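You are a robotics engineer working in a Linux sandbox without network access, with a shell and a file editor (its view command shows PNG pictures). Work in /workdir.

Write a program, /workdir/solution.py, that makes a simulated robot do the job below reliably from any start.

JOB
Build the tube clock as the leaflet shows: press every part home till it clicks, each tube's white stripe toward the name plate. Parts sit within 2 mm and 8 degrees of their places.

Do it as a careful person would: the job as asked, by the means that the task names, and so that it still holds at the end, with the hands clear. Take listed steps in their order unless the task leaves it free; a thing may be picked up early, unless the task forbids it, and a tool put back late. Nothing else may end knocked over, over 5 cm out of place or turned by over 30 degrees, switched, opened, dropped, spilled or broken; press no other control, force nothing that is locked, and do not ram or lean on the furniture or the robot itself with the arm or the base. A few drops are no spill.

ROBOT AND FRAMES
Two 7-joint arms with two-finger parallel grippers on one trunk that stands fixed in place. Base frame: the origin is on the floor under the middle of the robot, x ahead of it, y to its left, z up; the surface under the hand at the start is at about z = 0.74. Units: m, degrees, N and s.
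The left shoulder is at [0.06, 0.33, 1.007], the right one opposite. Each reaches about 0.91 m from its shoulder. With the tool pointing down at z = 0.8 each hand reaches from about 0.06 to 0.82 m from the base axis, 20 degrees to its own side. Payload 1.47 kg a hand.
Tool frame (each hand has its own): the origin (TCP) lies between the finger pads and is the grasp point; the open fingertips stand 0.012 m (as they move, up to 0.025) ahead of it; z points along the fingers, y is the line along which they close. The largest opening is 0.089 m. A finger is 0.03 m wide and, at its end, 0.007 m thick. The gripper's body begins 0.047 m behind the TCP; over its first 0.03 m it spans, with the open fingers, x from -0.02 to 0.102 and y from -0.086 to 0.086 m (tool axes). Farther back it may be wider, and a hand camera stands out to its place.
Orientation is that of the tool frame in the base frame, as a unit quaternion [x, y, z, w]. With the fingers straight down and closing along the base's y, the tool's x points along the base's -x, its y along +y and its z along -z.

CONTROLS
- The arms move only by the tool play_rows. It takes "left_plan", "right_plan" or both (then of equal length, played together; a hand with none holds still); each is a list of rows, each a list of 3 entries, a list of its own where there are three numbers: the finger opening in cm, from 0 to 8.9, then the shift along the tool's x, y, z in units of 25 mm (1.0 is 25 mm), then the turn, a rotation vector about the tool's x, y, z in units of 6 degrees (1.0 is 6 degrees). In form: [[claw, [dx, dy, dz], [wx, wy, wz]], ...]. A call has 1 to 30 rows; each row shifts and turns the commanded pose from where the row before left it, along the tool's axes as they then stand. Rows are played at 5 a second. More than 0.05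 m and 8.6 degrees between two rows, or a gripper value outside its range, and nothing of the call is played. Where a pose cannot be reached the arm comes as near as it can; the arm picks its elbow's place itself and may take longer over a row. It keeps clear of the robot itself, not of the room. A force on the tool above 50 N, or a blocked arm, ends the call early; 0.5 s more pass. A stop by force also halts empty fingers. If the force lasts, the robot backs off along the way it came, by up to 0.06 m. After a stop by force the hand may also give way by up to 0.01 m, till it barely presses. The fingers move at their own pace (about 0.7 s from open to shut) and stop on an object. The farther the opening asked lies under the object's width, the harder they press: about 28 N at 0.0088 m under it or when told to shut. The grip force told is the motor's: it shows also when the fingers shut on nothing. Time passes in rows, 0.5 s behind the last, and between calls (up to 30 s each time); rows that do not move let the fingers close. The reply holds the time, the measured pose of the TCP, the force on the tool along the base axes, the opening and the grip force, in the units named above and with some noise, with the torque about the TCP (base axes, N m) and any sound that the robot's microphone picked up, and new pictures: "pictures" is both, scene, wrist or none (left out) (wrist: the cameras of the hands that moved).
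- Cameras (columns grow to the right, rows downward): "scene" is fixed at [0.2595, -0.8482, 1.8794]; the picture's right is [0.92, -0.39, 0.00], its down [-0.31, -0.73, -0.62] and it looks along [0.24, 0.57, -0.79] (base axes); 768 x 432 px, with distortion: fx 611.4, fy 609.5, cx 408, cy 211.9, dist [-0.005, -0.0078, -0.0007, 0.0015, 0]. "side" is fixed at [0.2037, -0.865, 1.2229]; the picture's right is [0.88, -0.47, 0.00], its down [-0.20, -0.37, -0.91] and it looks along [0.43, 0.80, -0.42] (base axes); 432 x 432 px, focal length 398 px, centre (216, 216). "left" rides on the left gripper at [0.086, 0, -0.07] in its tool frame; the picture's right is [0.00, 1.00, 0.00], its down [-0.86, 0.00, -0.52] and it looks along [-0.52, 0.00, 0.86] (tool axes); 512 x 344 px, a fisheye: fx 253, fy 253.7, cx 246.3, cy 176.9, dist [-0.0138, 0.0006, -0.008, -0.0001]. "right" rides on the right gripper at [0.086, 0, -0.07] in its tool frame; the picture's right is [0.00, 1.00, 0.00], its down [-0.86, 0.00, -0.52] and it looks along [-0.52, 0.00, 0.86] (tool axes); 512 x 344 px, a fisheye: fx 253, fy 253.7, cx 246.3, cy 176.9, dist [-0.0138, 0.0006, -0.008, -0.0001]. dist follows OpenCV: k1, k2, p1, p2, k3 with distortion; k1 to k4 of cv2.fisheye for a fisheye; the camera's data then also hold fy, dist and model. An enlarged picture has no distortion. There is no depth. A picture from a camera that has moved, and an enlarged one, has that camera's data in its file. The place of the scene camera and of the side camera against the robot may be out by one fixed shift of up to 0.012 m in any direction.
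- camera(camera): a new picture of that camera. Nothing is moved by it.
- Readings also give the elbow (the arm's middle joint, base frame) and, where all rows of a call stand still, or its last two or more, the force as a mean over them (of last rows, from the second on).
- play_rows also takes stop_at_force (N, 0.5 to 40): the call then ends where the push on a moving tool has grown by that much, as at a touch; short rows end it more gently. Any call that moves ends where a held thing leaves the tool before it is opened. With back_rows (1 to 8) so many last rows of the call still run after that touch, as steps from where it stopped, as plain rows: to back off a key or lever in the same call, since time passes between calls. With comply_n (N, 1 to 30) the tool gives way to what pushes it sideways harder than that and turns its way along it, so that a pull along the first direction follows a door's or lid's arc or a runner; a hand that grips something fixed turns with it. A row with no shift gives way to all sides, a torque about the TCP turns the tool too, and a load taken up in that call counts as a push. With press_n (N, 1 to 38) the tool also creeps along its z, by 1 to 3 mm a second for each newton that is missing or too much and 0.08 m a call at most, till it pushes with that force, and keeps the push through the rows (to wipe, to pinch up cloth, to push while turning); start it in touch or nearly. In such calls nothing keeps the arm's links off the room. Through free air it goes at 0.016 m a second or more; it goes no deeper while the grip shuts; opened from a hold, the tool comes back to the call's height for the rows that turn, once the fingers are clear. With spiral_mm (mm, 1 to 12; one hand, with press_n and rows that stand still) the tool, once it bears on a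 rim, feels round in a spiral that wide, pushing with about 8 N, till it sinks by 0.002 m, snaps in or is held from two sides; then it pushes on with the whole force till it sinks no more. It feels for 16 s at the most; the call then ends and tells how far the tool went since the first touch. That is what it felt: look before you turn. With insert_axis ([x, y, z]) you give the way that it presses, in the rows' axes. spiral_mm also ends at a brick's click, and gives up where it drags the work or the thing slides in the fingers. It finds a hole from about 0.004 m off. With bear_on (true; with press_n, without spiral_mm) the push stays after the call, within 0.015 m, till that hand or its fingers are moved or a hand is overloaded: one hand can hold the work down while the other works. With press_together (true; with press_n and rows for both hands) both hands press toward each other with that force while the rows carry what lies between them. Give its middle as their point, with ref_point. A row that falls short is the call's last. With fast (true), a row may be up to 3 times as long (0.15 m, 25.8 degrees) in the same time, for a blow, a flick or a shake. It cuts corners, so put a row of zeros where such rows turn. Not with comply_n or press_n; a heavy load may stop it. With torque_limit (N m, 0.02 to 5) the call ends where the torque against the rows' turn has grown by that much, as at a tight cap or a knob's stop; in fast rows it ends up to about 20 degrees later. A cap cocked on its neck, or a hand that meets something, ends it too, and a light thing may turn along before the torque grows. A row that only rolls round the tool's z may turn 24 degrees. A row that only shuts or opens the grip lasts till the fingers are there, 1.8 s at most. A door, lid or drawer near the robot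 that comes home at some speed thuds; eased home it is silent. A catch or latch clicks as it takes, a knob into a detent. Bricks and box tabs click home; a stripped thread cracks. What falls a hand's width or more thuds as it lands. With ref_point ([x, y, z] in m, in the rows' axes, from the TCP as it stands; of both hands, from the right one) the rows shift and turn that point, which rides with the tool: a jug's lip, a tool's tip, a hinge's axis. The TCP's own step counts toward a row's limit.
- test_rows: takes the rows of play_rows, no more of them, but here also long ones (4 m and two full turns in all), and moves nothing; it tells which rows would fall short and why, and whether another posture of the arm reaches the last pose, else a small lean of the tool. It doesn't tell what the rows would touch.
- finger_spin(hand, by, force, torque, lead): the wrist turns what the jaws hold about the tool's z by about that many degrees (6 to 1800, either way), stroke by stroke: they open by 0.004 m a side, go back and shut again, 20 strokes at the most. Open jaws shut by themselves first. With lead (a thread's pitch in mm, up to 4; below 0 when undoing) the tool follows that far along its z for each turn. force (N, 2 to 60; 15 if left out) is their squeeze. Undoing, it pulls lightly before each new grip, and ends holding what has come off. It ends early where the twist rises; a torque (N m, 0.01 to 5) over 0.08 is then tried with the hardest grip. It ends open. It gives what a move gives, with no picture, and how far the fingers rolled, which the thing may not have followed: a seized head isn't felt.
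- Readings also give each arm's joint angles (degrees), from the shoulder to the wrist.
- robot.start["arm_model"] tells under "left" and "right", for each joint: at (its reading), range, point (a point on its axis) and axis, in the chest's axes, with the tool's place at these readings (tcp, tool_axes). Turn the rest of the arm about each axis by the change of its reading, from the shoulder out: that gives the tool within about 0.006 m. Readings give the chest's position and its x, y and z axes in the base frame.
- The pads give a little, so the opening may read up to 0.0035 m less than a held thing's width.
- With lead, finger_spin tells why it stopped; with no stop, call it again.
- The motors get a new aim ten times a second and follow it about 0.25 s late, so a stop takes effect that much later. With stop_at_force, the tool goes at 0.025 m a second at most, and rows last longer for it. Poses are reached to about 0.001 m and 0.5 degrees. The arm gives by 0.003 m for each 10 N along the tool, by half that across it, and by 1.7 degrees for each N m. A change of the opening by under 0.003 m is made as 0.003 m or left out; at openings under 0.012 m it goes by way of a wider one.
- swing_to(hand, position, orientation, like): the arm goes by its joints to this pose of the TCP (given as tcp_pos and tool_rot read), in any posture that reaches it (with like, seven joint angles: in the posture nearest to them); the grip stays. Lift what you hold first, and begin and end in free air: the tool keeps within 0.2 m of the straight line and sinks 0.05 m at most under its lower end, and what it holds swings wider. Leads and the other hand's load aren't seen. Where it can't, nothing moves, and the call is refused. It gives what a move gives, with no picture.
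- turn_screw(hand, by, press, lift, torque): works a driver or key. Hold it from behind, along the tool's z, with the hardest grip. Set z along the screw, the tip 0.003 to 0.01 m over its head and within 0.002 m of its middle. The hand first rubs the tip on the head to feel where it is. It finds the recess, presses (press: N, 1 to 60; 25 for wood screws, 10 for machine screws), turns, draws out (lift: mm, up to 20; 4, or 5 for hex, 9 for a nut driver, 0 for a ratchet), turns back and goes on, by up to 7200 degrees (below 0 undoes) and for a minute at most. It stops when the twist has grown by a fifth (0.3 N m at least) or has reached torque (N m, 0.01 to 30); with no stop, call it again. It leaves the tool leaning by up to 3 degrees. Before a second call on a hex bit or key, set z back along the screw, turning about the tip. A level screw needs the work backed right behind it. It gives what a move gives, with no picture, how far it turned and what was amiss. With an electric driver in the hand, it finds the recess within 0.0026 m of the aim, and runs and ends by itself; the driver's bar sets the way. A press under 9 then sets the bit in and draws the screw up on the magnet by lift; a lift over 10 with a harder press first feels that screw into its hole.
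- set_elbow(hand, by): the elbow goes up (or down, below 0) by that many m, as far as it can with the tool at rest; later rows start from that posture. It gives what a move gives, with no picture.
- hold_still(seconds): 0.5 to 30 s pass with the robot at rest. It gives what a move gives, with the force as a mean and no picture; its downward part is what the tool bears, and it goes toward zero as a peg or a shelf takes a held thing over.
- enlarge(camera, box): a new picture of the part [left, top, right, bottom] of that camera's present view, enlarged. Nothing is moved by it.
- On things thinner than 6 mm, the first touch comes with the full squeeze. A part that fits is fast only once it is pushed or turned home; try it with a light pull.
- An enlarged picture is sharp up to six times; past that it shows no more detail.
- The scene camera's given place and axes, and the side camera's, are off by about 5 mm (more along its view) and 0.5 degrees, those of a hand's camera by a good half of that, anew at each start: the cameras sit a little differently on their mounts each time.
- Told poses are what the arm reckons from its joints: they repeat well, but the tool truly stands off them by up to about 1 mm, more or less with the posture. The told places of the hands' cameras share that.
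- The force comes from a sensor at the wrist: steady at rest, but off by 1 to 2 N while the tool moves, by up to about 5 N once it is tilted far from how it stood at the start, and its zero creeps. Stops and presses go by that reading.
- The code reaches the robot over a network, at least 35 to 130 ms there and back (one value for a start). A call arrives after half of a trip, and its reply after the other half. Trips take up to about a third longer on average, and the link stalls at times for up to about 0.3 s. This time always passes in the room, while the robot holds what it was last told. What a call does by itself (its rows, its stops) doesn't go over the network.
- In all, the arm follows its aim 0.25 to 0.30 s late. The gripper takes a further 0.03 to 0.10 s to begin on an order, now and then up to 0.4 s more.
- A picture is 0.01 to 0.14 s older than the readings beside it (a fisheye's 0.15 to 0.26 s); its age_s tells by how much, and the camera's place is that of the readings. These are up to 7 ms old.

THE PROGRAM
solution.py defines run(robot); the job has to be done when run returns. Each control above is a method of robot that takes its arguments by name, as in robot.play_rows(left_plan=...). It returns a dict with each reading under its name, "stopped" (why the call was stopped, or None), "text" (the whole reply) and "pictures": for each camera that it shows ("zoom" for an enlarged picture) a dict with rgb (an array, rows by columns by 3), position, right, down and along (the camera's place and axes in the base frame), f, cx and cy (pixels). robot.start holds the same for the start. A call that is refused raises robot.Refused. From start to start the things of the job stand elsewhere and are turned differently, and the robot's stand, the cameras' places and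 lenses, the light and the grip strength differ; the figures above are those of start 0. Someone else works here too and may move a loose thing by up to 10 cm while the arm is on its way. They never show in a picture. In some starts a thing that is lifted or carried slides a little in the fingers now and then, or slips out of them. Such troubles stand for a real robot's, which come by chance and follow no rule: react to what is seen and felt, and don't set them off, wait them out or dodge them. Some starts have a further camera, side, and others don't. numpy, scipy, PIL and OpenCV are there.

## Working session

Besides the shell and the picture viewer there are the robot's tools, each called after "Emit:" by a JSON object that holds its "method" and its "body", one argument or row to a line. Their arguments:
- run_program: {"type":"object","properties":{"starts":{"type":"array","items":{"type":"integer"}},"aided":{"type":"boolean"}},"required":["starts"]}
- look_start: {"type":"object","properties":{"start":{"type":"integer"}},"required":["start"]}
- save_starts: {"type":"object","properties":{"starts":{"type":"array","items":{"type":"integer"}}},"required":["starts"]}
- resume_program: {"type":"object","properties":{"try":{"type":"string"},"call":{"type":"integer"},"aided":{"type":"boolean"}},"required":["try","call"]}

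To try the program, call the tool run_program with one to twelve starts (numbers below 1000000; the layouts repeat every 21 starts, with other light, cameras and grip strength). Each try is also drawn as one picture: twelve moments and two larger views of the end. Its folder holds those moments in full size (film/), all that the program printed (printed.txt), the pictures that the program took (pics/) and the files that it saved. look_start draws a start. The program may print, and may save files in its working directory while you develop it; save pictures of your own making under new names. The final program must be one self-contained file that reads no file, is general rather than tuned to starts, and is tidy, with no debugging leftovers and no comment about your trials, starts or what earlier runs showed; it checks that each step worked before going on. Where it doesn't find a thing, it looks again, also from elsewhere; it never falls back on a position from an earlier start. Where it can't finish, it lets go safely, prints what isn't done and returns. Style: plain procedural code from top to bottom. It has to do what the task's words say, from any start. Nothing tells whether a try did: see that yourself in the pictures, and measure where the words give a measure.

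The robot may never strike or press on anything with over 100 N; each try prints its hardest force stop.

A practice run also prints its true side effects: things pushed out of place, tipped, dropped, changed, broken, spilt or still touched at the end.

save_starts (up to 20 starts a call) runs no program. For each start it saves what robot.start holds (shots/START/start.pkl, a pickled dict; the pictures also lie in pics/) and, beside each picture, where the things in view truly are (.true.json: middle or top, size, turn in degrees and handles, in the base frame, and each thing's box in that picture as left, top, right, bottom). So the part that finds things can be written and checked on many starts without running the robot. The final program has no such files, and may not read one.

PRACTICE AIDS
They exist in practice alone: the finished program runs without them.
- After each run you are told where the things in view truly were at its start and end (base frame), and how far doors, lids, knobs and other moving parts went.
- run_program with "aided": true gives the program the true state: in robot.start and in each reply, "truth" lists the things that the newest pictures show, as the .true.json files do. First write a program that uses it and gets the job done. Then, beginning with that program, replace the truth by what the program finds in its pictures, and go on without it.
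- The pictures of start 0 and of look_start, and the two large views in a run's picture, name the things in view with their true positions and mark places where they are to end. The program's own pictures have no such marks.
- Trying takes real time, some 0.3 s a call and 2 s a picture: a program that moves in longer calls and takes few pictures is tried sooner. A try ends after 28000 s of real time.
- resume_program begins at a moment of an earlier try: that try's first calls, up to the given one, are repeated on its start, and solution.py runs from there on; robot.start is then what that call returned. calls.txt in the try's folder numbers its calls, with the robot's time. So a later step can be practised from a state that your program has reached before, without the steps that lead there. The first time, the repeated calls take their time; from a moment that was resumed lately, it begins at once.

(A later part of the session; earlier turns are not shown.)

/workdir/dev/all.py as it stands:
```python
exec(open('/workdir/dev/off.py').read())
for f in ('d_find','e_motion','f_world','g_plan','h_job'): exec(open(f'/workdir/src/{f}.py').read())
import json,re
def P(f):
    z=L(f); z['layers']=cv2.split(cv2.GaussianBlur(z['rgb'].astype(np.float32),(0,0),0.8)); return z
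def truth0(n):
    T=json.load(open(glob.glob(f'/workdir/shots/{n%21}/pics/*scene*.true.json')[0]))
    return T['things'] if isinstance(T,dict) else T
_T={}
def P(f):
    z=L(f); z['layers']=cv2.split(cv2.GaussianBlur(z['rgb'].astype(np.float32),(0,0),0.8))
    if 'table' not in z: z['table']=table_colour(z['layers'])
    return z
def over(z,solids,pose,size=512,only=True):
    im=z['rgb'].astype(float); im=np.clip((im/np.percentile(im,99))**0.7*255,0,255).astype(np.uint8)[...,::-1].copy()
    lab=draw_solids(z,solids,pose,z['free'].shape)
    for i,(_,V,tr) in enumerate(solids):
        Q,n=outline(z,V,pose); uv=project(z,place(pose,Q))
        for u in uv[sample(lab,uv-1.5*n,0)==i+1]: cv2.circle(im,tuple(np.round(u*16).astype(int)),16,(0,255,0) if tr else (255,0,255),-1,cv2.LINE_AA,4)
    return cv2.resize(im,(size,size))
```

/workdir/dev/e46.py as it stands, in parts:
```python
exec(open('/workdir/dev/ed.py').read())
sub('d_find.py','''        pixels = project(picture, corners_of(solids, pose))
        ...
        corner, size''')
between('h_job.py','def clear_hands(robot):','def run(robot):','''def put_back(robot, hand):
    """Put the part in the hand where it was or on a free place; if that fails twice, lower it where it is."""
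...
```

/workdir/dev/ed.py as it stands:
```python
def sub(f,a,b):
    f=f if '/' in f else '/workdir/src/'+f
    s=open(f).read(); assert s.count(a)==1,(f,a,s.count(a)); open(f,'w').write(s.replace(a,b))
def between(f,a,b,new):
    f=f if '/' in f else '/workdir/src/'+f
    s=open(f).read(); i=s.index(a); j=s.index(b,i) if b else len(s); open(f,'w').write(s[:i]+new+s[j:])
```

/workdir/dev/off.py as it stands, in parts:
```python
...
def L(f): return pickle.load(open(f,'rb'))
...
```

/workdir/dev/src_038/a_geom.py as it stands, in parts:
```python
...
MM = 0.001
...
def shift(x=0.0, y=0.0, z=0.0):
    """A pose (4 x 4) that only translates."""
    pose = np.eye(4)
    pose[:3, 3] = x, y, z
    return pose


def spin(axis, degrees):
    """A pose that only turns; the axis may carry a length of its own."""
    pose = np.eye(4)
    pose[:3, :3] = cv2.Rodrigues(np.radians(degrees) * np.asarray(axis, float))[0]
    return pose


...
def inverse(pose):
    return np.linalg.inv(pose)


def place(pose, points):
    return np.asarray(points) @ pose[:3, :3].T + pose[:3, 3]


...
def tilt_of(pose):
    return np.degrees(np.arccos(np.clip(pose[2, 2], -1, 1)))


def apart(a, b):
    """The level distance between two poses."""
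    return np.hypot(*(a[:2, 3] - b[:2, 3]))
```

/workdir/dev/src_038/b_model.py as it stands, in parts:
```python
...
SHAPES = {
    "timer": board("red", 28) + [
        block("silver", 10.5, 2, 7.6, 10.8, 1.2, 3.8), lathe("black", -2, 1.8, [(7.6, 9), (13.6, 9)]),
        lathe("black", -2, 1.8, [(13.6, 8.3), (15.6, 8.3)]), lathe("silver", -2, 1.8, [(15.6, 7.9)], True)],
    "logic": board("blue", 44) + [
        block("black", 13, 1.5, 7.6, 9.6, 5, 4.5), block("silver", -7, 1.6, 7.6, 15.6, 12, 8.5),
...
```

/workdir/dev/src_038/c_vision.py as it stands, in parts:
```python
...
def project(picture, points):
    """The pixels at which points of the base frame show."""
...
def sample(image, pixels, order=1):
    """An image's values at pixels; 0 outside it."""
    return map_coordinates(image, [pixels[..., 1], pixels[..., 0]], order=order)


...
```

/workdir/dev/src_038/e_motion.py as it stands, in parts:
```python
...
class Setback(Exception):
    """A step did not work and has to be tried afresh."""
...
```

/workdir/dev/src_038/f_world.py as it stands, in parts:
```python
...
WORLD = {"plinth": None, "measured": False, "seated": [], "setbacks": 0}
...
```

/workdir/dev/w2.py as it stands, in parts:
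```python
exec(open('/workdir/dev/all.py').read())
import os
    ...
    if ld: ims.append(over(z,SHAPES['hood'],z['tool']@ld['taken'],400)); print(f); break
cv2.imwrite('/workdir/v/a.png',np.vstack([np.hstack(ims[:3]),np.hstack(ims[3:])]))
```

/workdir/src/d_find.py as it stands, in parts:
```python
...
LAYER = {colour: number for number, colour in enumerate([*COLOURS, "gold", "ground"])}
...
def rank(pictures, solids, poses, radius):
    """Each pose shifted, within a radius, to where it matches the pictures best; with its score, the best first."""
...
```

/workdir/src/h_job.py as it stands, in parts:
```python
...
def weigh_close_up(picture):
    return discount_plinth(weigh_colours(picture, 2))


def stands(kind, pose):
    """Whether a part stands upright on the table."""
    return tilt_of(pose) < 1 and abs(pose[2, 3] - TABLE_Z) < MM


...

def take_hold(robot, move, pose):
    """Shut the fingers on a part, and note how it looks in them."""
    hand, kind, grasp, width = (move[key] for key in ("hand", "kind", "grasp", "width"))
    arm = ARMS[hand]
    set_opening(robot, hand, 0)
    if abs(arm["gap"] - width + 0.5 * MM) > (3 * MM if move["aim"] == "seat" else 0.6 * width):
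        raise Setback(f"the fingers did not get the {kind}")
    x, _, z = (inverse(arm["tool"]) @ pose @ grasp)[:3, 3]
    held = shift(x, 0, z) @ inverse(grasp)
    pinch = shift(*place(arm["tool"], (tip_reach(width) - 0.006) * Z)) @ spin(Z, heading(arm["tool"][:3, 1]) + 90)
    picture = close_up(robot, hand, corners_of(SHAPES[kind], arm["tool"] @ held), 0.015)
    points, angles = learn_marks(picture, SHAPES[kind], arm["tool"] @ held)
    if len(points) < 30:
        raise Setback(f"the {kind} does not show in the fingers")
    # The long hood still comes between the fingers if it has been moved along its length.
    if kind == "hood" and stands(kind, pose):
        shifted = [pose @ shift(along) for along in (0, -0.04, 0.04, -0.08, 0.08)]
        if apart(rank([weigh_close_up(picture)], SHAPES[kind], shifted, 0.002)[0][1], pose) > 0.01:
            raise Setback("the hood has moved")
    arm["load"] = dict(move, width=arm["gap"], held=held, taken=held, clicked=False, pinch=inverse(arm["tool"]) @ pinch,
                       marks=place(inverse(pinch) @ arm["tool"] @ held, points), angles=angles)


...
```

```bash
cd /workdir; cat > dev/w4.py <<'EOF'
exec(open('/workdir/dev/all.py').read())
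fs=['042_start161/043','042_start161/084','042_start162/125','042_start162/147','042_start163/119','042_start163/133','042_start163/147','042_start164/123','042_start164/137','042_start164/159','042_start165/134','042_start165/150']
ims=[]
for f in fs:
    z=P(f'/workdir/runs/{f}_grip_hood.pkl')
    im=z['rgb'][...,::-1].copy(); 
    im[z['free']==0]=im[z['free']==0]//2+np.array([0,0,60],np.uint8)
    im=cv2.resize(im,(400,400)); cv2.putText(im,f[9:],(5,20),0,0.6,(0,255,255),2); ims.append(im)
cv2.imwrite('/workdir/v/a.png',np.vstack([np.hstack(ims[i:i+4]) for i in range(0,12,4)]))
EOF
python3 dev/w4.py; cat src/e_motion.py src/f_world.py
```

```text
# ---------------------------------------------------------------- arms

ARMS = {}
SIDE = {"left": 1, "right": -1}
SWING_Z = 0.95
SWING_RADIUS = 0.64
WRIST = -0.22 * Z
WRIST_UNDERSIDE = 0.045 * np.array(list(product((-1, 0, 1), (-1, 0, 1), [-1])))


class Setback(Exception):
    """A step did not work and has to be tried afresh."""


def take_readings(reply):
    """Keep the newest readings of both arms, and whether the part in a hand was heard to click."""
    for hand, arm in ARMS.items():
        if arm["load"] and "snap" in str(reply.get("heard")):
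            arm["load"]["clicked"] = True
        if hand + "_tcp_pos" in reply:
            arm["tool"] = shift(*reply[hand + "_tcp_pos"])
            arm["tool"][:3, :3] = Rotation.from_quat(reply[hand + "_tool_rot"]).as_matrix()
            arm["gap"] = reply[hand + "_finger_gap"]
            arm["joints"] = np.array(reply[hand + "_joint angles"])
    return reply


def learn_arms(start):
    for hand in HANDS:
        model, chest = start["arm_model"][hand], np.array(start["chest position"])
        rest = shift(*(chest + model["tcp"]))
        rest[:3, :3] = Rotation.from_matrix(np.array(model["tool_axes"]).T).as_matrix()
        axes = np.array(model["axis"])
        ARMS[hand] = {"at": np.array(model["at"]), "range": np.array(model["range"]), "rest": rest,
                      "points": chest + model["point"], "axes": axes / np.linalg.norm(axes, axis=1)[:, None],
                      "opening": start[hand + "_finger_gap"], "lens": start["pictures"][hand], "fix": np.eye(4),
                      "load": None, "parked": False}
    take_readings(start)
    for arm in ARMS.values():
        arm["mount"] = inverse(arm["tool"]) @ camera_pose(arm["lens"])
        arm["aim"] = arm["tool"]


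def nearest_hand(point):
    return min(HANDS, key=lambda hand: np.linalg.norm(point - ARMS[hand]["points"][0]))


def arm_chain(hand, joints):
    """The tool's pose and each joint's point and axis at these joint angles."""
    arm, moved, points, axes = ARMS[hand], np.eye(4), [], []
    for point, axis, angle in zip(arm["points"], arm["axes"], joints - arm["at"]):
        points.append(place(moved, point))
        axes.append(moved[:3, :3] @ axis)
        link = spin(axis, angle)
        link[:3, 3] = point - link[:3, :3] @ point
        moved = moved @ link
    return moved @ arm["rest"], np.array(points), np.array(axes)


def joints_for(hand, tool):
    """Joint angles of the elbow-up posture for a tool pose, or None if it is out of easy reach."""
    arm = ARMS[hand]
    wrist = place(tool, -0.25 * Z) - arm["points"][0]
    joints = np.array([heading(wrist) * arm["axes"][0, 2], 20, 0, 90, 0, 70, 0])
    now, _, axes = arm_chain(hand, joints)
    joints[6] = heading([now[:3, 0] @ tool[:3, 0], np.cross(now[:3, 0], tool[:3, 0]) @ axes[6]])
    low, high = arm["range"][:, 0] + 10, arm["range"][:, 1] - 10
    ease = np.array([1, 1, 0.35, 1, 0.6, 1, 1])
    for _ in range(25):
        now, points, axes = arm_chain(hand, joints)
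        miss = np.r_[tool[:3, 3] - now[:3, 3], 0.25 * cv2.Rodrigues(tool[:3, :3] @ now[:3, :3].T)[0].ravel()]
        if np.linalg.norm(miss) < 0.3 * MM:
            joints[6] = wrap(joints[6])
            return joints if np.all((low < joints) & (joints < high)) else None
        jacobian = np.vstack([np.cross(axes, now[:3, 3] - points).T, 0.25 * axes.T]) * ease
        change = np.degrees(jacobian.T @ np.linalg.solve(jacobian @ jacobian.T + 2e-4 * np.eye(6), miss)) * ease
        joints = joints + change * min(1, 25 / np.abs(change).max())
    return None


def tool_down(yaw, lean=0.0):
    """The tool pointing down with its camera toward yaw, leaning so that the camera rises."""
    return spin(Z, yaw) @ spin(Y, -lean) @ spin(X, 180)


def raised(pose, height):
    return shift(z=height) @ pose


def drawn_in(hand, tool, point, radius):
    """A tool pose moved level toward the shoulder till a point of its frame is within a radius of it."""
    outward = (place(tool, point) - ARMS[hand]["points"][0])[:2]
    return shift(*outward * min(0, radius / np.linalg.norm(outward) - 1)) @ tool


def overhead(hand, tool):
    """The pose over a tool pose from which the arm swings clear of everything."""
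    return drawn_in(hand, raised(tool, max(0, SWING_Z - tool[2, 3])), np.zeros(3), SWING_RADIUS)


def check_load(hand):
    arm = ARMS[hand]
    if arm["load"] and not arm["load"]["clicked"] and arm["gap"] < arm["load"]["width"] - 3.5 * MM:
        raise Setback(f"the {arm['load']['kind']} slipped")


def play(robot, hand, poses, **options):
    """Lead the tool through poses, one a row. Unless the options ask for one, a stop is a setback."""
    arm, rows = ARMS[hand], []
    for pose in poses:
        step, arm["aim"] = inverse(arm["aim"]) @ pose, pose
        rows.append([arm["opening"] * 100, (step[:3, 3] / 0.025).tolist(), (turn_vector(step) / 6).tolist()])
    for first in range(0, len(rows), 30):
        reply = take_readings(robot.play_rows(**{hand + "_plan": rows[first:first + 30]}, **options))
        if reply["stopped"]:
            break
    short = np.linalg.norm(arm["aim"][:3, 3] - arm["tool"][:3, 3])
    if reply["stopped"] or short > 5 * MM or "press_n" in options:
        arm["aim"] = arm["tool"]
    check_load(hand)
    if not options and (reply["stopped"] or short > 12 * MM):
        raise Setback(f"the {hand} arm was held up: {reply['stopped'] or 'it fell short'}")
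    return reply


def stay(robot, hand, rows, **options):
    return play(robot, hand, [ARMS[hand]["aim"]] * rows, **options)


def move_straight(robot, hand, goal, pace=0.035, **options):
    """Move the tool along a line, by pace (m) a row."""
    start = ARMS[hand]["aim"]
    way, turn = goal[:3, 3] - start[:3, 3], turn_vector(inverse(start) @ goal)
    count = int(max(np.linalg.norm(way) / pace, np.linalg.norm(turn) / 8)) + 1
    poses = [shift(*way * k / count) @ start @ spin(turn, k / count) for k in range(1, count + 1)]
    return play(robot, hand, poses, **options)


def set_opening(robot, hand, opening):
    ARMS[hand]["opening"] = float(np.clip(opening, 0, 0.089))
    return stay(robot, hand, 2)


def joint_path(hand, goal):
    """Poses on a straight line to a goal, along which the tool turns as the joints would turn it."""
    arm, joints, path = ARMS[hand], joints_for(hand, goal), []
    if joints is None:
        raise Setback("a pose is out of reach")
    way, turning = (goal - arm["aim"])[:3, 3], joints - arm["joints"]
    for share in np.linspace(0, 1, int(max(np.linalg.norm(way) / 0.03, np.abs(turning).sum() / 7)) + 2):
        path.append(arm_chain(hand, arm["joints"] + share * turning)[0])
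        path[-1][:3, 3] = arm["aim"][:3, 3] + share * way
    return path


def swing(robot, hand, goal):
    """Take the tool to a pose in free air, by way of the poses overhead."""
    arm, over = ARMS[hand], overhead(hand, goal)
    if not np.allclose(overhead(hand, arm["aim"]), arm["aim"], atol=2 * MM):
        move_straight(robot, hand, overhead(hand, arm["aim"]))
    path = joint_path(hand, over)
    try:
        reply = take_readings(robot.swing_to(
            hand=hand, position=over[:3, 3].tolist(), orientation=Rotation.from_matrix(over[:3, :3]).as_quat().tolist(),
            like=joints_for(hand, over).tolist()))
    except robot.Refused:
        reply = play(robot, hand, path + [over])
    arm["aim"] = arm["tool"] if reply["stopped"] else over
    check_load(hand)
    if reply["stopped"]:
        raise Setback(f"the {hand} arm was held up: {reply['stopped']}")
    if not np.allclose(over, goal):
        move_straight(robot, hand, goal)


def park(robot, hand):
    if not ARMS[hand]["parked"]:
        swing(robot, hand, shift(0.28, 0.5 * SIDE[hand], 1.03) @ tool_down(35 * SIDE[hand]))
        ARMS[hand]["parked"] = True


def travel(robot, hand, goal):
    """Swing one arm to a pose, with the other out of its way."""
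    park(robot, OTHER[hand])
    ARMS[hand]["parked"] = False
    swing(robot, hand, goal)


def prepare(hand, picture):
    """Add to a hand camera's picture its pose, smoothed layers, the table's colour and where the hand hides nothing."""
    arm, wide = ARMS[hand], picture.get("model") == "fisheye"
    mount = arm["tool"] @ arm["mount"]
    picture = remount(dict(picture, pose=camera_pose(dict(picture, position=mount[:3, 3])), mount=mount), arm["fix"])
    free = draw_solids(picture, hand_solids(arm["gap"])[:7], arm["tool"], picture["rgb"].shape[:2]) == 0
    if wide:
        rows, columns = np.indices(free.shape)
        free &= np.hypot(columns - picture["cx"], rows - picture["cy"]) < picture["f"]
    picture["free"] = cv2.erode(free.astype(np.uint8), np.ones((15, 15), np.uint8), borderValue=0)
    picture["layers"] = cv2.split(cv2.GaussianBlur(picture["rgb"].astype(np.float32), (0, 0), 0.8))
    colour = table_colour(picture["layers"])
    if wide:
        arm["table"] = colour
    # A close-up may show no table at all; then the colour from this camera's last wide view holds.
    return dict(picture, table=colour if np.ptp(np.log(colour / arm["table"])) < 0.12 else arm["table"])


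def wide_view(robot, hand):
    take_readings(robot.hold_still(seconds=0.5))
    return prepare(hand, robot.camera(camera=hand)["pictures"][hand])


def close_up(robot, hand, points, margin=0.012):
    """An enlarged picture around points of the base frame."""
    arm = ARMS[hand]
    take_readings(robot.hold_still(seconds=0.5))
    lens = dict(arm["lens"], pose=arm["tool"] @ arm["mount"])
    pixels = project(lens, points)
    distance = np.linalg.norm(np.mean(points, 0) - lens["pose"][:3, 3])
    size = np.array(lens["rgb"].shape[1::-1])
    half = np.clip(np.ptp(pixels, axis=0).max() / 2 + margin * lens["f"] / distance, 43, 150)
    middle = np.clip((pixels.min(0) + pixels.max(0)) / 2, half, size - half)
    box = np.r_[middle - half, middle + half].astype(int).tolist()
    return prepare(hand, robot.enlarge(camera=hand, box=box)["pictures"]["zoom"])


# ---------------------------------------------------------------- what is where

WORLD = {"plinth": None, "measured": False, "seated": [], "setbacks": 0}
# Where the TCP goes to look over the table (ahead, to its own side), and how far the tool leans there.
VIEWS = ((0.42, 0.47, 45), (0.68, 0.42, 35), (0.66, 0.12, 35), (0.41, 0.08, 45), (0.41, 0.28, 40))
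WORK_AREA = (np.abs(GRID[..., 0] - 0.64) < 0.32) & (np.abs(GRID[..., 1]) < 0.7)
# Scores of a wide view above which a tall part is taken to stand there.
LIKELY = {"hood": 0.2, "lamp": -0.7, "tube": -0.1}


def untraced(solids, pose):
    return [(colour, place(pose, corners), False) for colour, corners, _ in solids]


def assembly():
    """The plinth with the parts that sit on it, as one thing."""
    return SHAPES["plinth"] + [solid for kind, seat in WORLD["seated"] for solid in untraced(SHAPES[kind], seat)]


def widened(heights, margin):
    return cv2.dilate(heights, cv2.getStructuringElement(cv2.MORPH_ELLIPSE, (2 * round(margin / CELL) + 1,) * 2))


def footprint(solids, pose, margin):
    """A map of a thing's heights over the table, widened by a margin."""
    heights = FLAT.copy()
    for _, corners, _ in sorted(untraced(solids, pose), key=lambda solid: solid[1][:, 2].max()):
        hull = cv2.convexHull(np.stack(cell_of(corners)[::-1], 1).astype(np.int32))
        cv2.fillConvexPoly(heights, hull, corners[:, 2].max() - TABLE_Z)
    return widened(heights, margin)


def relief():
    """A map of the heights of the plinth and what sits on it."""
    return footprint(assembly(), WORLD["plinth"], 0)


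def discount_plinth(picture):
    """Let the colours that belong on the plinth count as bare ground in a weighed picture."""
    labels = draw_solids(picture, assembly(), WORLD["plinth"], picture["free"].shape)
    rows, columns = np.nonzero(labels)
    evidence, layers = picture["evidence"], np.array([LAYER[colour] for colour, _, _ in assembly()])
    expected = evidence[layers[labels[rows, columns] - 1], rows, columns]
    evidence[:, rows, columns] = (evidence[:, rows, columns] - 1.3 * expected.clip(0)).clip(-1.5)
    evidence[LAYER["table"], rows, columns] = evidence[LAYER["ground"], rows, columns] = expected.clip(max=0.4)
    return dict(picture, relief=relief())


def map_heights(pictures):
    """How high things stand on the table: racks and small things by a rule of thumb, large ones as steep slopes."""
    bare = table_map(pictures, "table", 8)
    bare[footprint(SHAPES["plinth"], WORLD["plinth"], 0.014) > 0] = 1
    covered = (bare < -1.1).astype(np.uint8)
    large = cv2.morphologyEx(covered, cv2.MORPH_OPEN, np.ones((35, 35), np.uint8))
    wood = (table_map(pictures, "wood", 15) > 0).astype(np.uint8)
    wood = cv2.morphologyEx(wood, cv2.MORPH_OPEN, np.ones((4, 4), np.uint8))
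    wood = cv2.morphologyEx(wood, cv2.MORPH_CLOSE, np.ones((9, 9), np.uint8))
    WORLD["fixed"] = np.maximum(0.015 * wood, 0.02 * large + 2.5 * CELL * cv2.distanceTransform(large, cv2.DIST_L2, 3))
    WORLD["loose"] = np.maximum(0.02 * covered * (1 - widened(wood, 0.006)), 0.0005 * (bare < -0.5))


def note_part(kind, pose):
    WORLD["loose"] = np.maximum(WORLD["loose"], footprint(SHAPES[kind], pose, 0.002))


def forget_part(kind, pose):
    """Take a part out of the map of obstacles, and its place out of the lists of finds."""
    under = footprint(SHAPES[kind], pose, 0.006)
    blobs = cv2.connectedComponents((WORLD["loose"] > 0).astype(np.uint8))[1]
    WORLD["loose"][np.isin(blobs, blobs[under > 0]) & (widened(under, 0.014) > 0)] = 0
    spot = middle_of(SHAPES[kind], pose)
    for other, finds in WORLD["finds"].items():
        finds[:] = [(score, find) for score, find in finds
                    if np.hypot(*(middle_of(SHAPES[other], find) - spot)[:2]) > (0.05 if other == "hood" else 0.015)]


def fit_plinth(picture, solids, plinth, slack):
    """The plinth's pose in a picture, fitted from further and further off till it agrees; and the share that does."""
    best = plinth, 0
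    for x, y in sorted(product((0, -4, 4, -8, 8, -12, 12), repeat=2), key=np.linalg.norm):
        if best[1] < 0.7:
            fit = fit_pose([picture], solids, plinth @ shift(x * MM, y * MM), slack)[:2]
            best = max(best, fit, key=lambda entry: entry[1])
    return best


def fit_mount(pictures, plinth):
    """From views of the plinth: its pose, the share of its outline that agrees and the correction of the camera."""
    rings = [(colour, corners, traced and len(corners) > 4) for colour, corners, traced in assembly()]
    seen = [fit_plinth(picture, rings, plinth, [4, 4, 4, 0, 0, 2])[0] for picture in pictures]
    plinth = shift(*np.mean(seen, 0)[:2, 3], TABLE_Z) @ spin(Z, heading(np.mean(seen, 0)[:3, 0]))
    offsets = [(plinth - pose)[:3, 3] @ picture["mount"][:3, :3] for pose, picture in zip(seen, pictures)]
    fix = shift(*np.mean(offsets, 0))
    for solids, reach in (rings, 3), (assembly(), 1):
        views = [remount(picture, fix) for picture in pictures]
        plinth, share, more = fit_pose(views, solids, plinth, [3, 3, 0, 0, 0, 2], reach, [2, 2, 3, 0.3, 0.3, 0.3])
        fix = fix @ more
    return plinth, share, fix


def calibrate(robot, hand):
    """Measure the plinth from three sides, and from this how the hand's camera sits on its mount."""
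    arm, plinth, pictures = ARMS[hand], WORLD["plinth"], []
    outward = heading(plinth[:3, 3] - arm["points"][0]) + (0, 25, -25)[WORLD["setbacks"] % 3]
    for side, along in (-120, 0.03), (0, -0.03), (120, 0):
        tool = shift(*place(plinth, [along, 0, 0.15 + along])) @ tool_down(outward + side)
        travel(robot, hand, shift(*overhead(hand, tool)[:2, 3] - tool[:2, 3]) @ tool)
        pictures.append(close_up(robot, hand, corners_of(SHAPES["plinth"], plinth), 0))
    plinth, share, fix = fit_mount(pictures, plinth)
    if share < 0.35:
        raise Setback("the plinth could not be measured")
    WORLD["plinth"], arm["fix"] = plinth, arm["fix"] @ fix


def find_plinth(robot, pictures):
    """Find the plinth in wide views, and measure it unless it stands where it stood."""
    score, plinth = search(pictures, "plinth", assembly(), WORK_AREA, 2)[0]
    if WORLD["measured"]:
        known = WORLD["plinth"]
        if score < rank(best_views(pictures, known[:3, 3]), assembly(), [known], 0.008)[0][0] + 0.08:
            return
    if score < -0.4:
        raise Setback("the plinth is not to be seen")
    WORLD.update(plinth=plinth, measured=False)
    for hand in HANDS[::-1]:
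        calibrate(robot, hand)
    WORLD["measured"] = True


def survey(robot, kinds):
    """Look over the table with both hands for the plinth, the parts still needed and what is in the way.

    After repeated setbacks the views are taken from other places."""
    pictures, aslant = [], (0, 0, 1, -1)[WORLD["setbacks"] % 4]
    for hand in HANDS:
        set_opening(robot, hand, 0.089)
        for ahead, aside, lean in VIEWS:
            position = shift(ahead, (aside + 0.07 * aslant) * SIDE[hand], 1.03)
            travel(robot, hand, position @ tool_down(-15 * aslant * SIDE[hand], lean))
            pictures.append(weigh_colours(wide_view(robot, hand)))
    find_plinth(robot, pictures)
    map_heights(pictures)
    pictures = [discount_plinth(picture) for picture in pictures]
    # After a setback any part may have fallen over, onto the plinth or against something large.
    troubled, off_plinth = WORLD["setbacks"] > 0, footprint(SHAPES["plinth"], WORLD["plinth"], 0.004) == 0
    in_the_open = off_plinth & (widened(WORLD["fixed"].astype(np.float32), 0.014) < 0.03)
    allowed = WORK_AREA & (WORLD["fixed"] < 0.03) & (in_the_open | troubled)
    WORLD["finds"] = {
        kind: search(pictures, kind, SHAPES[kind], allowed, kinds.count(kind) + 5, troubled or kind == "lamp")
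        for kind in dict.fromkeys(kinds)}
    for kind, least in LIKELY.items():
        for score, pose in WORLD["finds"].get(kind, [])[:kinds.count(kind)]:
            if score > least:
                note_part(kind, pose)
```

View /workdir/v/a.png

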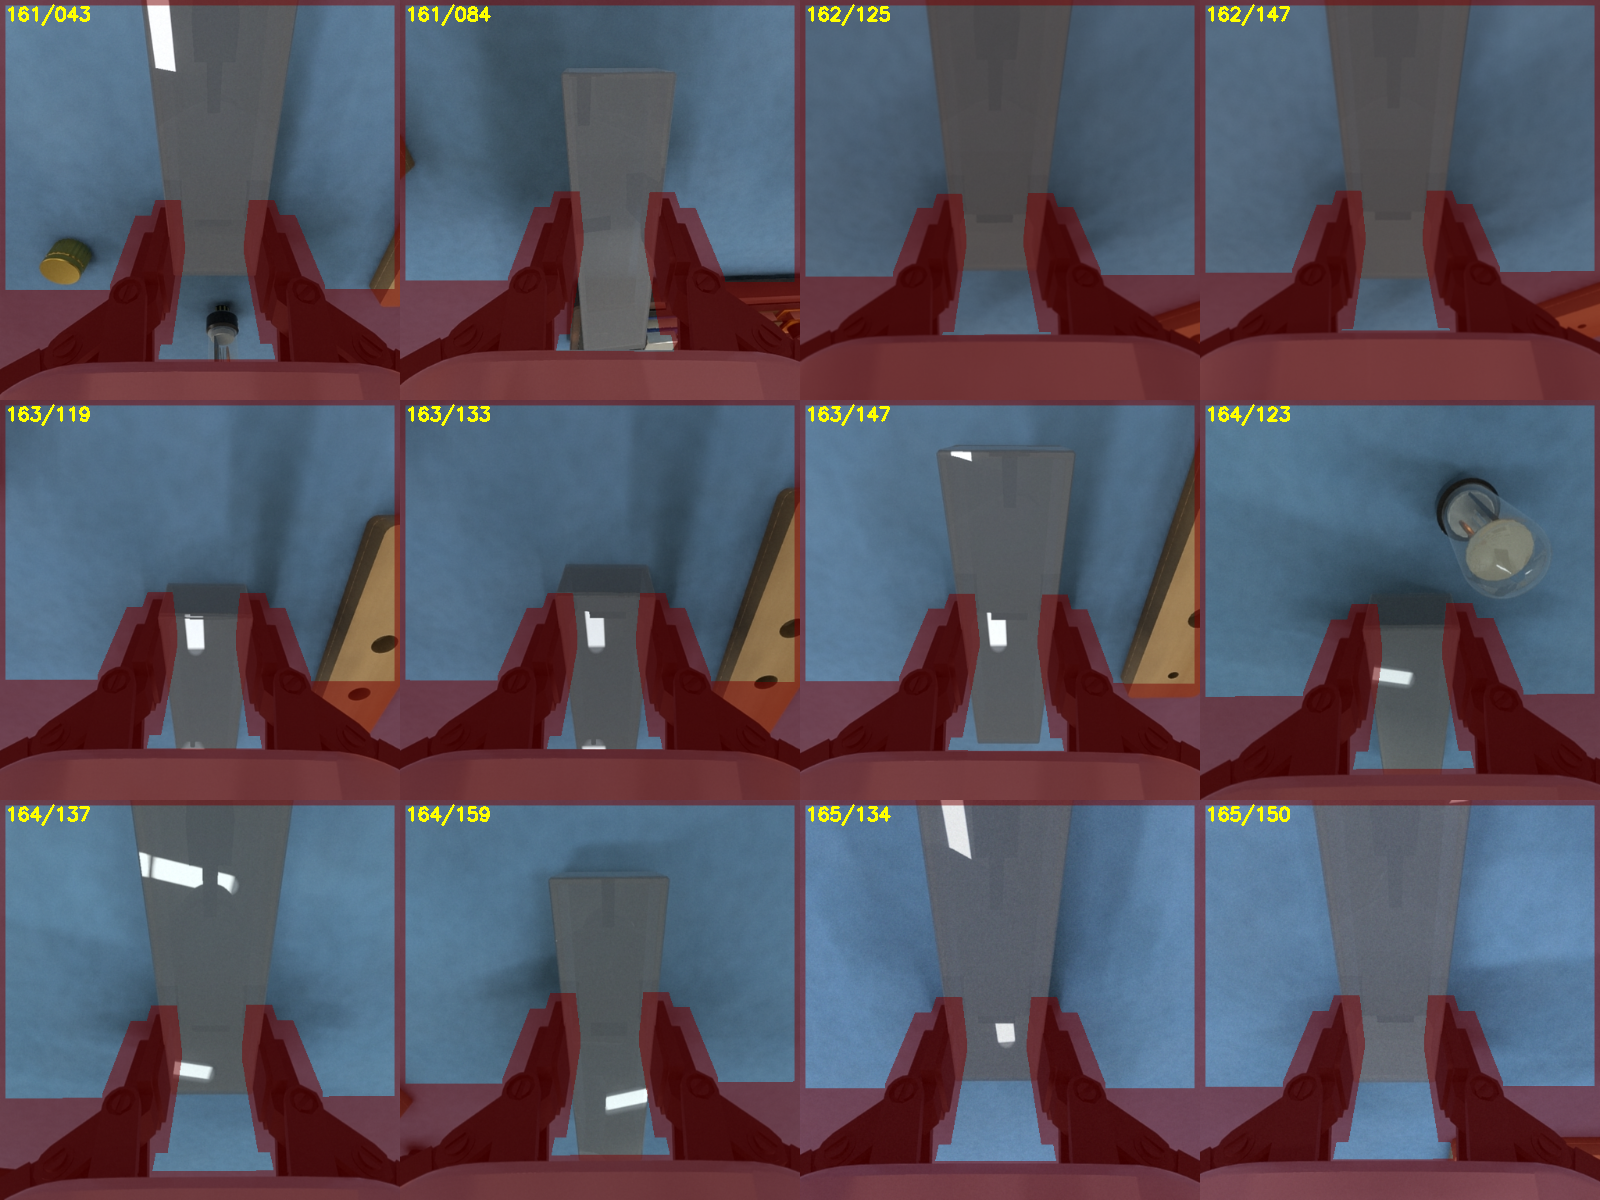

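```bash
cd /workdir; cat > dev/w5.py <<'EOF'
exec(open('/workdir/dev/all.py').read())
import os
def endc(z,pose):
    w=weigh_close_up(z)
    end=np.sign(place(inverse(pose),z['pose'][:3,3])[0])
    out=[]
    for xs in (range(68,78),range(92,102)):
        pts=MM*np.array(list(product(end*np.array(xs),range(-15,16,3),[26])))
        px=project(w,place(pose,pts))
        out.append(np.median(sample(w['evidence'][LAYER['smoke']].astype(np.float32),px)))
    return out+[sample(w['free'],px,0).mean()]
res=[]
for f in sorted(glob.glob('/workdir/runs/0[34][0-9]_start*/*grip_hood.pkl')):
    z=P(f); WORLD['plinth']=z['plinth']; WORLD['seated']=z['seated']
    d=os.path.dirname(f); n=int(os.path.basename(f)[:3])
    nxt=sorted(glob.glob(d+'/%03d_*.pkl'%(n+1)))
    ld=L(nxt[0]).get('load') if nxt else None
    if ld: pose=z['tool']@ld['taken']
    else: continue
    if tilt_of(pose)>2 or pose[2,3]>0.745: continue
    a,b,c=endc(z,pose)
    res.append((round(a-b,2),round(a,2),round(b,2),round(c,2),f[14:30], np.round((inverse(z['tool'])@pose)[:3,3]*1000)))
res.sort(key=lambda r:r[0])
for r in res[:25]: print(r)
print(len(res), res[-1])
EOF
python3 dev/w5.py; grep -n "hood" src/g_plan.py
```

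```text
(np.float32(-0.77), np.float32(-0.49), np.float32(0.28), np.float64(0.95), '032_start12/153_', array([17., -0., 28.]))
(np.float32(0.19), np.float32(-1.31), np.float32(-1.5), np.float64(1.0), '042_start162/193', array([-11.,   0.,  29.]))
(np.float32(1.46), np.float32(1.46), np.float32(0.0), np.float64(0.0), '032_start3/169_g', array([10., -0., 29.]))
(np.float32(1.47), np.float32(1.47), np.float32(0.0), np.float64(0.0), '042_start165/209', array([10.,  0., 29.]))
(np.float32(1.5), np.float32(1.5), np.float32(0.0), np.float64(0.1), '030_start43/041_', array([-0.,  0., 29.]))
(np.float32(1.5), np.float32(1.5), np.float32(0.0), np.float64(0.0), '030_start48/056_', array([-0.,  0., 29.]))
(np.float32(1.5), np.float32(1.5), np.float32(0.0), np.float64(0.13), '030_start51/048_', array([ 0.,  0., 30.]))
(np.float32(1.5), np.float32(1.5), np.float32(0.0), np.float64(0.0), '030_start56/041_', array([ 0.,  0., 29.]))
(np.float32(1.5), np.float32(1.5), np.float32(0.0), np.float64(0.0), '030_start58/037_', array([ 0.,  0., 29.]))
(np.float32(1.5), np.float32(1.5), np.float32(0.0), np.float64(0.0), '030_start59/075_', array([ 0.,  0., 29.]))
(np.float32(1.5), np.float32(1.5), np.float32(0.0), np.float64(0.0), '030_start59/100_', array([-0.,  0., 29.]))
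(np.float32(1.5), np.float32(1.5), np.float32(0.0), np.float64(0.0), '030_start61/053_', array([-0., -0., 29.]))
(np.float32(1.5), np.float32(1.5), np.float32(0.0), np.float64(0.0), '030_start63/037_', array([ 0., -0., 29.]))
(np.float32(1.5), np.float32(1.5), np.float32(0.0), np.float64(0.0), '030_start64/041_', array([ 0.,  0., 29.]))
(np.float32(1.5), np.float32(1.5), np.float32(0.0), np.float64(0.2), '030_start65/062_', array([ 0.,  0., 29.]))
(np.float32(1.5), np.float32(1.5), np.float32(0.0), np.float64(0.04), '030_start66/037_', array([ 0.,  0., 29.]))
(np.float32(1.5), np.float32(1.5), np.float32(0.0), np.float64(0.0), '030_start67/045_', array([-0.,  0., 29.]))
(np.float32(1.5), np.float32(1.5), np.float32(0.0), np.float64(0.28), '032_start12/169_', array([ 0.,  0., 29.]))
(np.float32(1.5), np.float32(1.5), np.float32(0.0), np.float64(0.3), '032_start12/190_', array([-0.,  0., 29.]))
(np.float32(1.5), np.float32(1.5), np.float32(0.0), np.float64(0.1), '032_start3/190_g', array([ 0.,  0., 29.]))
(np.float32(1.5), np.float32(1.5), np.float32(0.0), np.float64(0.0), '032_start7/139_g', array([10.,  0., 29.]))
(np.float32(1.5), np.float32(1.5), np.float32(0.0), np.float64(0.0), '032_start71/250_', array([ 0.,  0., 29.]))
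(np.float32(1.5), np.float32(1.5), np.float32(0.0), np.float64(0.0), '032_start71/271_', array([ 1., -0., 28.]))
(np.float32(1.5), np.float32(1.5), np.float32(0.0), np.float64(0.0), '032_start72/158_', array([10.,  0., 29.]))
(np.float32(1.5), np.float32(1.5), np.float32(0.0), np.float64(0.2), '032_start72/163_', array([-0., -0., 29.]))
116 (np.float32(3.0), np.float32(1.5), np.float32(-1.5), np.float64(1.0), '042_start164/159', array([-11.,  -0.,  29.]))
11:SYMMETRY = {"hood": (0, 180), "knob": ALL_ROUND, "lamp": ALL_ROUND}
36:    "hood": [grip((0, 0, 4), (0, 0, 26), 40, (0, 180), floor=4, lean=10)],
49:    "hood": [grip((x, 0, 2), (x, 0, 26), 40, (0, 180), floor=-99) for x in (-50, 50)]
```

```bash
cd /workdir; sed -i 's/range(68,78),range(92,102)/range(70,80),range(88,92)/' dev/w5.py; python3 dev/w5.py | sed 's/np.float[0-9]*//g'; python3 - <<'EOF'
exec(open('/workdir/dev/all.py').read())
fs=['032_start12/153','042_start162/193','030_start48/056','030_start56/041']
ims=[]
for f in fs:
    z=P(f'/workdir/runs/{f}_grip_hood.pkl')
    im=z['rgb'][...,::-1].copy(); 
    im=cv2.resize(im,(400,400)); cv2.putText(im,f[9:],(5,20),0,0.6,(0,255,255),2); ims.append(im)
cv2.imwrite('/workdir/v/a.png',np.hstack(ims))
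EOF
```

```text
((-1.02), (-0.5), (0.52), (1.0), '032_start12/153_', array([17., -0., 28.]))
((0.0), (1.5), (1.5), (1.0), '042_start161/043', array([ 0.,  0., 28.]))
((0.0), (1.5), (1.5), (1.0), '042_start162/125', array([ 0., -0., 29.]))
((0.0), (1.5), (1.5), (1.0), '042_start162/147', array([-0.,  0., 29.]))
((0.0), (1.5), (1.5), (1.0), '042_start164/137', array([ 0.,  0., 28.]))
((0.0), (1.5), (1.5), (1.0), '042_start165/134', array([ 0., -0., 29.]))
((0.0), (1.5), (1.5), (1.0), '042_start165/150', array([ 1.,  0., 28.]))
((0.19), (-1.31), (-1.5), (1.0), '042_start162/193', array([-11.,   0.,  29.]))
((1.5), (1.5), (0.0), (0.0), '030_start59/075_', array([ 0.,  0., 29.]))
((1.5), (1.5), (0.0), (0.25), '030_start59/100_', array([-0.,  0., 29.]))
((1.5), (1.5), (0.0), (0.25), '034_start93/048_', array([-1.,  0., 29.]))
((1.5), (1.5), (0.0), (0.25), '034_start94/037_', array([-0., -0., 28.]))
((1.5), (1.5), (0.0), (0.0), '035_start109/045', array([-0.,  0., 29.]))
((1.5), (1.5), (0.0), (0.25), '036_start121/053', array([-0.,  0., 29.]))
((1.5), (1.5), (0.0), (0.0), '036_start122/052', array([ 0.,  0., 29.]))
((1.5), (1.5), (0.0), (0.0), '036_start125/075', array([ 0.,  0., 29.]))
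((1.5), (1.5), (0.0), (0.25), '037_start121/041', array([ 0.,  0., 29.]))
((1.5), (1.5), (0.0), (0.25), '037_start125/040', array([-0.,  0., 29.]))
((1.5), (1.5), (0.0), (0.0), '037_start132/043', array([ 0.,  0., 29.]))
((1.53), (1.5), (-0.03), (0.27), '037_start128/060', array([-0.,  0., 29.]))
((2.17), (1.42), (-0.75), (0.5), '032_start3/169_g', array([10., -0., 29.]))
((2.21), (1.46), (-0.75), (0.5), '042_start165/209', array([10.,  0., 29.]))
((2.25), (1.5), (-0.75), (0.5), '035_start108/037', array([ 0., -0., 28.]))
((2.25), (1.5), (-0.75), (0.5), '036_start119/056', array([-0.,  0., 29.]))
((2.46), (1.5), (-0.96), (0.5), '041_start155/039', array([ 0.,  0., 29.]))
116 ((3.0), (1.5), (-1.5), (1.0), '042_start165/232', array([-0.,  0., 30.]))
```

View /workdir/v/a.png

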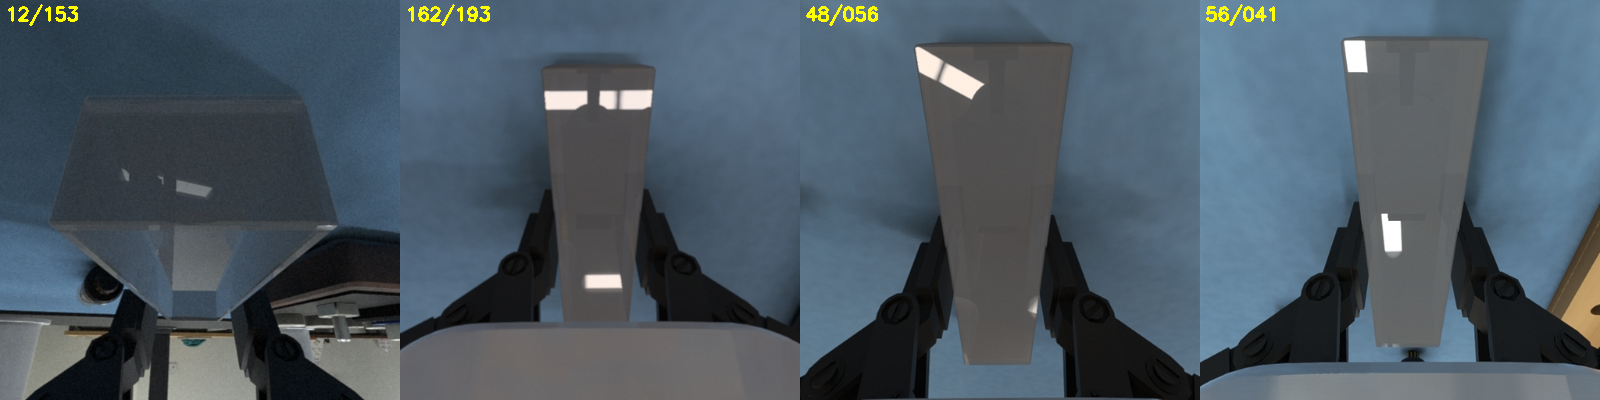

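```bash
cd /workdir; cat dev/ed.py; cat > dev/e47.py <<'EOF'
exec(open('/workdir/dev/ed.py').read())
sub('h_job.py','''    # The long hood still comes between the fingers if it has been moved along its length.
    if kind == "hood" and stands(kind, pose):
        shifted = [pose @ shift(along) for along in (0, -0.04, 0.04, -0.08, 0.08)]
        if apart(rank([weigh_close_up(picture)], SHAPES[kind], shifted, 0.002)[0][1], pose) > 0.01:
            raise Setback("the hood has moved")
''','''    # The long hood still comes between the fingers if it has been moved along its length.
    if kind == "hood" and move["aim"] == "seat" and not hood_ends_right(picture, pose):
        raise Setback("the hood has moved")
''')
sub('h_job.py','''def take_hold(robot, move, pose):
''','''def hood_ends_right(picture, pose):
    """Whether the hood's end toward the camera shows where the pose puts it."""
    picture, end = weigh_close_up(picture), np.sign(place(inverse(pose), picture["pose"][:3, 3])[0])
    patches = (MM * np.array(list(product(end * np.arange(*xs), range(-15, 16, 3), [26]))) for xs in ((62, 80), (88, 92)))
    smoke = picture["evidence"][LAYER["smoke"]].astype(np.float32)
    within, beyond = (sample(smoke, project(picture, place(pose, patch))) for patch in patches)
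    return np.quantile(within, 0.8) > 0 and np.quantile(beyond, 0.3) < 1


def take_hold(robot, move, pose):
''')
EOF
python3 dev/e47.py; awk 'length>120{print FILENAME": "FNR}' src/*; grep -n "apart" src/*; sed -n 1,60p src/g_plan.py
```

```text
def sub(f,a,b):
    f=f if '/' in f else '/workdir/src/'+f
    s=open(f).read(); assert s.count(a)==1,(f,a,s.count(a)); open(f,'w').write(s.replace(a,b))
def between(f,a,b,new):
    f=f if '/' in f else '/workdir/src/'+f
    s=open(f).read(); i=s.index(a); j=s.index(b,i) if b else len(s); open(f,'w').write(s[:i]+new+s[j:])
src/h_job.py: 123
src/a_geom.py:70:def apart(a, b):
# ---------------------------------------------------------------- planning grasps

IMPOSSIBLE = 1000
LIFT = 0.09
SOCKET_HEIGHT = 0.0305
ALL_ROUND = range(0, 360, 15)
# These parts settle upright by themselves when they are let go at a tilt.
SQUAT = (*MODULES, "knob")
# The hand camera's line of sight to a part in the fingers.
SIGHT = np.linspace([0.02, 0, 0.005], [0.086, 0, -0.07], 20)
SYMMETRY = {"hood": (0, 180), "knob": ALL_ROUND, "lamp": ALL_ROUND}


def grip(start, end, width, directions, floor=1.5, ceiling=999, lean=-1, cost=0, roll=0):
    """A way to hold a part, in mm and degrees in its own frame.

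    start, end: the line that the pads touch. directions: where the hand's camera may face.
    floor, ceiling: the heights between which the fingers stay. lean: the most at which it can still be pressed home.
    cost: how little the grip is liked. roll: how far it is turned about the part's length."""
    return {"line": np.linspace(start, end, 12) * MM, "width": width * MM, "span": np.array([floor, ceiling]) * MM,
            "turns": [spin(X, roll) @ spin(Z, direction) for direction in directions], "lean": lean, "cost": cost,
            "margin": (5 if start[2] == end[2] else 2) * MM}


def module_grips(kind, x, y, width, top):
    """A module is pressed home by its tallest component, and can be moved by the edges of its board too."""
    length = MODULES[kind][1]
    return [grip((x, y, 7.6), (x, y, top), width, (0, 180), floor=8.5, lean=10),
            grip((1 - length / 2, 0, 6.8), (length / 2 - 1, 0, 6.8), 23, (0, 180), cost=8),
            grip((0, -10.5, 6.8), (0, 10.5, 6.8), length, (90, 270), cost=8)]


GRIPS = {
    "timer": module_grips("timer", -2, 1.8, 18, 13.6), "logic": module_grips("logic", -7, 1.6, 17, 15.6),
    "buzzer": module_grips("buzzer", 0, 2, 16, 16.5), "power": module_grips("power", -6, 1.5, 17, 18),
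    "hood": [grip((0, 0, 4), (0, 0, 26), 40, (0, 180), floor=4, lean=10)],
    "knob": [grip((0, 0, 0), (0, 0, 15), 22, ALL_ROUND, lean=20)],
    "lamp": [grip((0, 0, 9), (0, 0, 25), 11, ALL_ROUND, floor=9, lean=60),
             grip((0, 0, 7), (0, 0, 25), 11, ALL_ROUND, lean=60, cost=5),
             grip((0, 0, 26), (0, 0, 39), 8, ALL_ROUND, floor=26, lean=60, cost=25)],
    # The glass has twelve facets, and sits best in the fingers when held across two of them.
    "tube": [grip((0, 0, 28), (0, 0, 54), 18.5, range(15, 360, 30), floor=28, lean=20),
             grip((0, 0, 28), (0, 0, 54), 18.5, (0, 180), floor=28, cost=3)],
}
# Grips that leave the top of a part free for the other hand, whose fingertips stay above HEAD_FLOOR.
FOOT_GRIPS = {
    **dict.fromkeys(MODULES, [grip((0, 0, 0), (0, 0, 6), 20.6, (0, 180), floor=-99, ceiling=5.8)]),
    "knob": [grip((0, 0, 0), (0, 0, 7), 22, range(0, 360, 30), floor=-99, ceiling=6.3)],
    "hood": [grip((x, 0, 2), (x, 0, 26), 40, (0, 180), floor=-99) for x in (-50, 50)]
    + [grip((x, -20, 13), (x, 20, 13), 26.3, (0, 180), floor=-99, roll=90) for x in (-75, 75)],
}
HEAD_FLOOR = 9 * MM
MEETING = shift(0.48, 0, 1.1)


def lay_pads(way, turn, pose, ground):
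    """The tool's pose in the part's frame that covers a grip's line best at a given turn, and the length covered."""
    tip, outside = tip_reach(way["width"]), way["width"] / 2 + 0.013
    across, deep = np.meshgrid(np.linspace(-12, 12, 9) * MM, np.arange(-8, 25, 0.5) * MM)
    origins = way["line"].mean(0) - place(turn, np.stack([across.ravel(), 0 * deep.ravel(), tip - deep.ravel()], 1))
```

```bash
cd /workdir; cat src/a_geom.py | sed -n 55,80p; grep -l "apart" dev/*.py; diff <(cat dev/src_038/a_geom.py) src/a_geom.py; grep -n apart dev/src_038/*
```

```text
    return np.degrees(Rotation.from_matrix(pose[:3, :3]).as_rotvec())


def heading(vector):
    return np.degrees(np.arctan2(vector[1], vector[0]))


def wrap(degrees):
    return (degrees + 180) % 360 - 180


def tilt_of(pose):
    return np.degrees(np.arccos(np.clip(pose[2, 2], -1, 1)))


def apart(a, b):
    """The level distance between two poses."""
    return np.hypot(*(a[:2, 3] - b[:2, 3]))


dev/e45.py
dev/e47.py
dev/exp5.py
dev/exp6.py
dev/h4.py
dev/solution_033.py
dev/solution_038.py
dev/y3.py
dev/z3.py
dev/z4.py
dev/z6.py
dev/src_038/a_geom.py:70:def apart(a, b):
```

```bash
cd /workdir; cat > dev/e48.py <<'EOF'
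exec(open('/workdir/dev/ed.py').read())
sub('a_geom.py','''def apart(a, b):
    """The level distance between two poses."""
    return np.hypot(*(a[:2, 3] - b[:2, 3]))


''','')
between('h_job.py','def hood_ends_right','def take_hold','''def hood_ends_right(picture, pose):
    """Whether the hood's end toward the camera shows where the pose puts it."""
    picture, end = weigh_close_up(picture), np.sign(place(inverse(pose), picture["pose"][:3, 3])[0])
    smoke = picture["evidence"][LAYER["smoke"]].astype(np.float32)
    patches = [list(product(end * xs, range(-15, 16, 3), [26])) for xs in (np.arange(62, 80), np.arange(88, 92))]
    within, beyond = (sample(smoke, project(picture, place(pose, MM * np.array(patch)))) for patch in patches)
    return np.quantile(within, 0.8) > 0 and np.quantile(beyond, 0.3) < 1


''')
EOF
python3 dev/e48.py; awk 'length>120{print FILENAME": "FNR}' src/*; dev/build.sh
python3 - <<'EOF'
import re,ast
s=open('/workdir/solution.py').read(); t=ast.parse(s)
names=[n.name for n in t.body if isinstance(n,(ast.FunctionDef,ast.ClassDef))]+[x.id for n in t.body if isinstance(n,ast.Assign) for tt in n.targets for x in ast.walk(tt) if isinstance(x,ast.Name)]
print([n for n in names if len(re.findall(r'\b'+n+r'\b',s))<2])
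EOF
cat > dev/w5.py <<'EOF'
exec(open('/workdir/dev/all.py').read())
import os
res=[]
for f in sorted(glob.glob('/workdir/runs/0[34][0-9]_start*/*grip_hood.pkl')):
    z=P(f); WORLD['plinth']=z['plinth']; WORLD['seated']=z['seated']
    d=os.path.dirname(f); n=int(os.path.basename(f)[:3])
    nxt=sorted(glob.glob(d+'/%03d_*.pkl'%(n+1)))
    ld=L(nxt[0]).get('load') if nxt else None
    if ld:
        if ld['aim']!='seat': continue
        pose=z['tool']@ld['taken']
    elif '042_' in f and tilt_of(z['tool'])>170 and z['tool'][2,3]<0.78: pose=z['tool']@shift(0,0,0.029)@spin(X,180)
    else: continue
    res.append((hood_ends_right(z,pose),f[14:30],[int(hood_ends_right(z,pose@shift(o))) for o in (-.06,-.03,-.015,-.003,.003,.015,.03,.06)]))
print(len(res)); 
for r in res:
    if not r[0]: print(r)
print(np.mean([r[2] for r in res if r[0]],0))
EOF
python3 dev/w5.py
```

```text
1577 solution.py
[]
115
(np.False_, '042_start149/108', [1, 0, 0, 0, 0, 0, 0, 0])
(np.False_, '042_start149/122', [1, 0, 0, 0, 0, 0, 0, 0])
(np.False_, '042_start161/043', [0, 0, 0, 0, 0, 1, 1, 0])
(np.False_, '042_start161/089', [0, 1, 0, 0, 0, 0, 0, 0])
(np.False_, '042_start162/125', [0, 0, 0, 0, 0, 1, 0, 0])
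(np.False_, '042_start162/147', [0, 0, 0, 0, 0, 1, 0, 0])
(np.False_, '042_start162/164', [0, 0, 0, 0, 0, 1, 1, 0])
(np.False_, '042_start162/187', [0, 0, 0, 0, 0, 0, 1, 0])
(np.False_, '042_start163/119', [0, 1, 0, 0, 0, 0, 0, 0])
(np.False_, '042_start163/133', [0, 1, 0, 0, 0, 0, 0, 0])
(np.False_, '042_start164/123', [1, 1, 0, 0, 0, 0, 0, 0])
(np.False_, '042_start164/137', [0, 0, 0, 0, 0, 1, 1, 0])
(np.False_, '042_start165/134', [0, 0, 0, 0, 1, 1, 0, 0])
(np.False_, '042_start165/150', [0, 0, 0, 0, 1, 1, 0, 0])
(np.False_, '042_start165/167', [0, 1, 0, 0, 0, 0, 0, 0])
(np.False_, '042_start165/190', [0, 1, 0, 0, 0, 0, 0, 0])
[0.   0.   0.26 0.99 1.   0.89 0.   0.  ]
```

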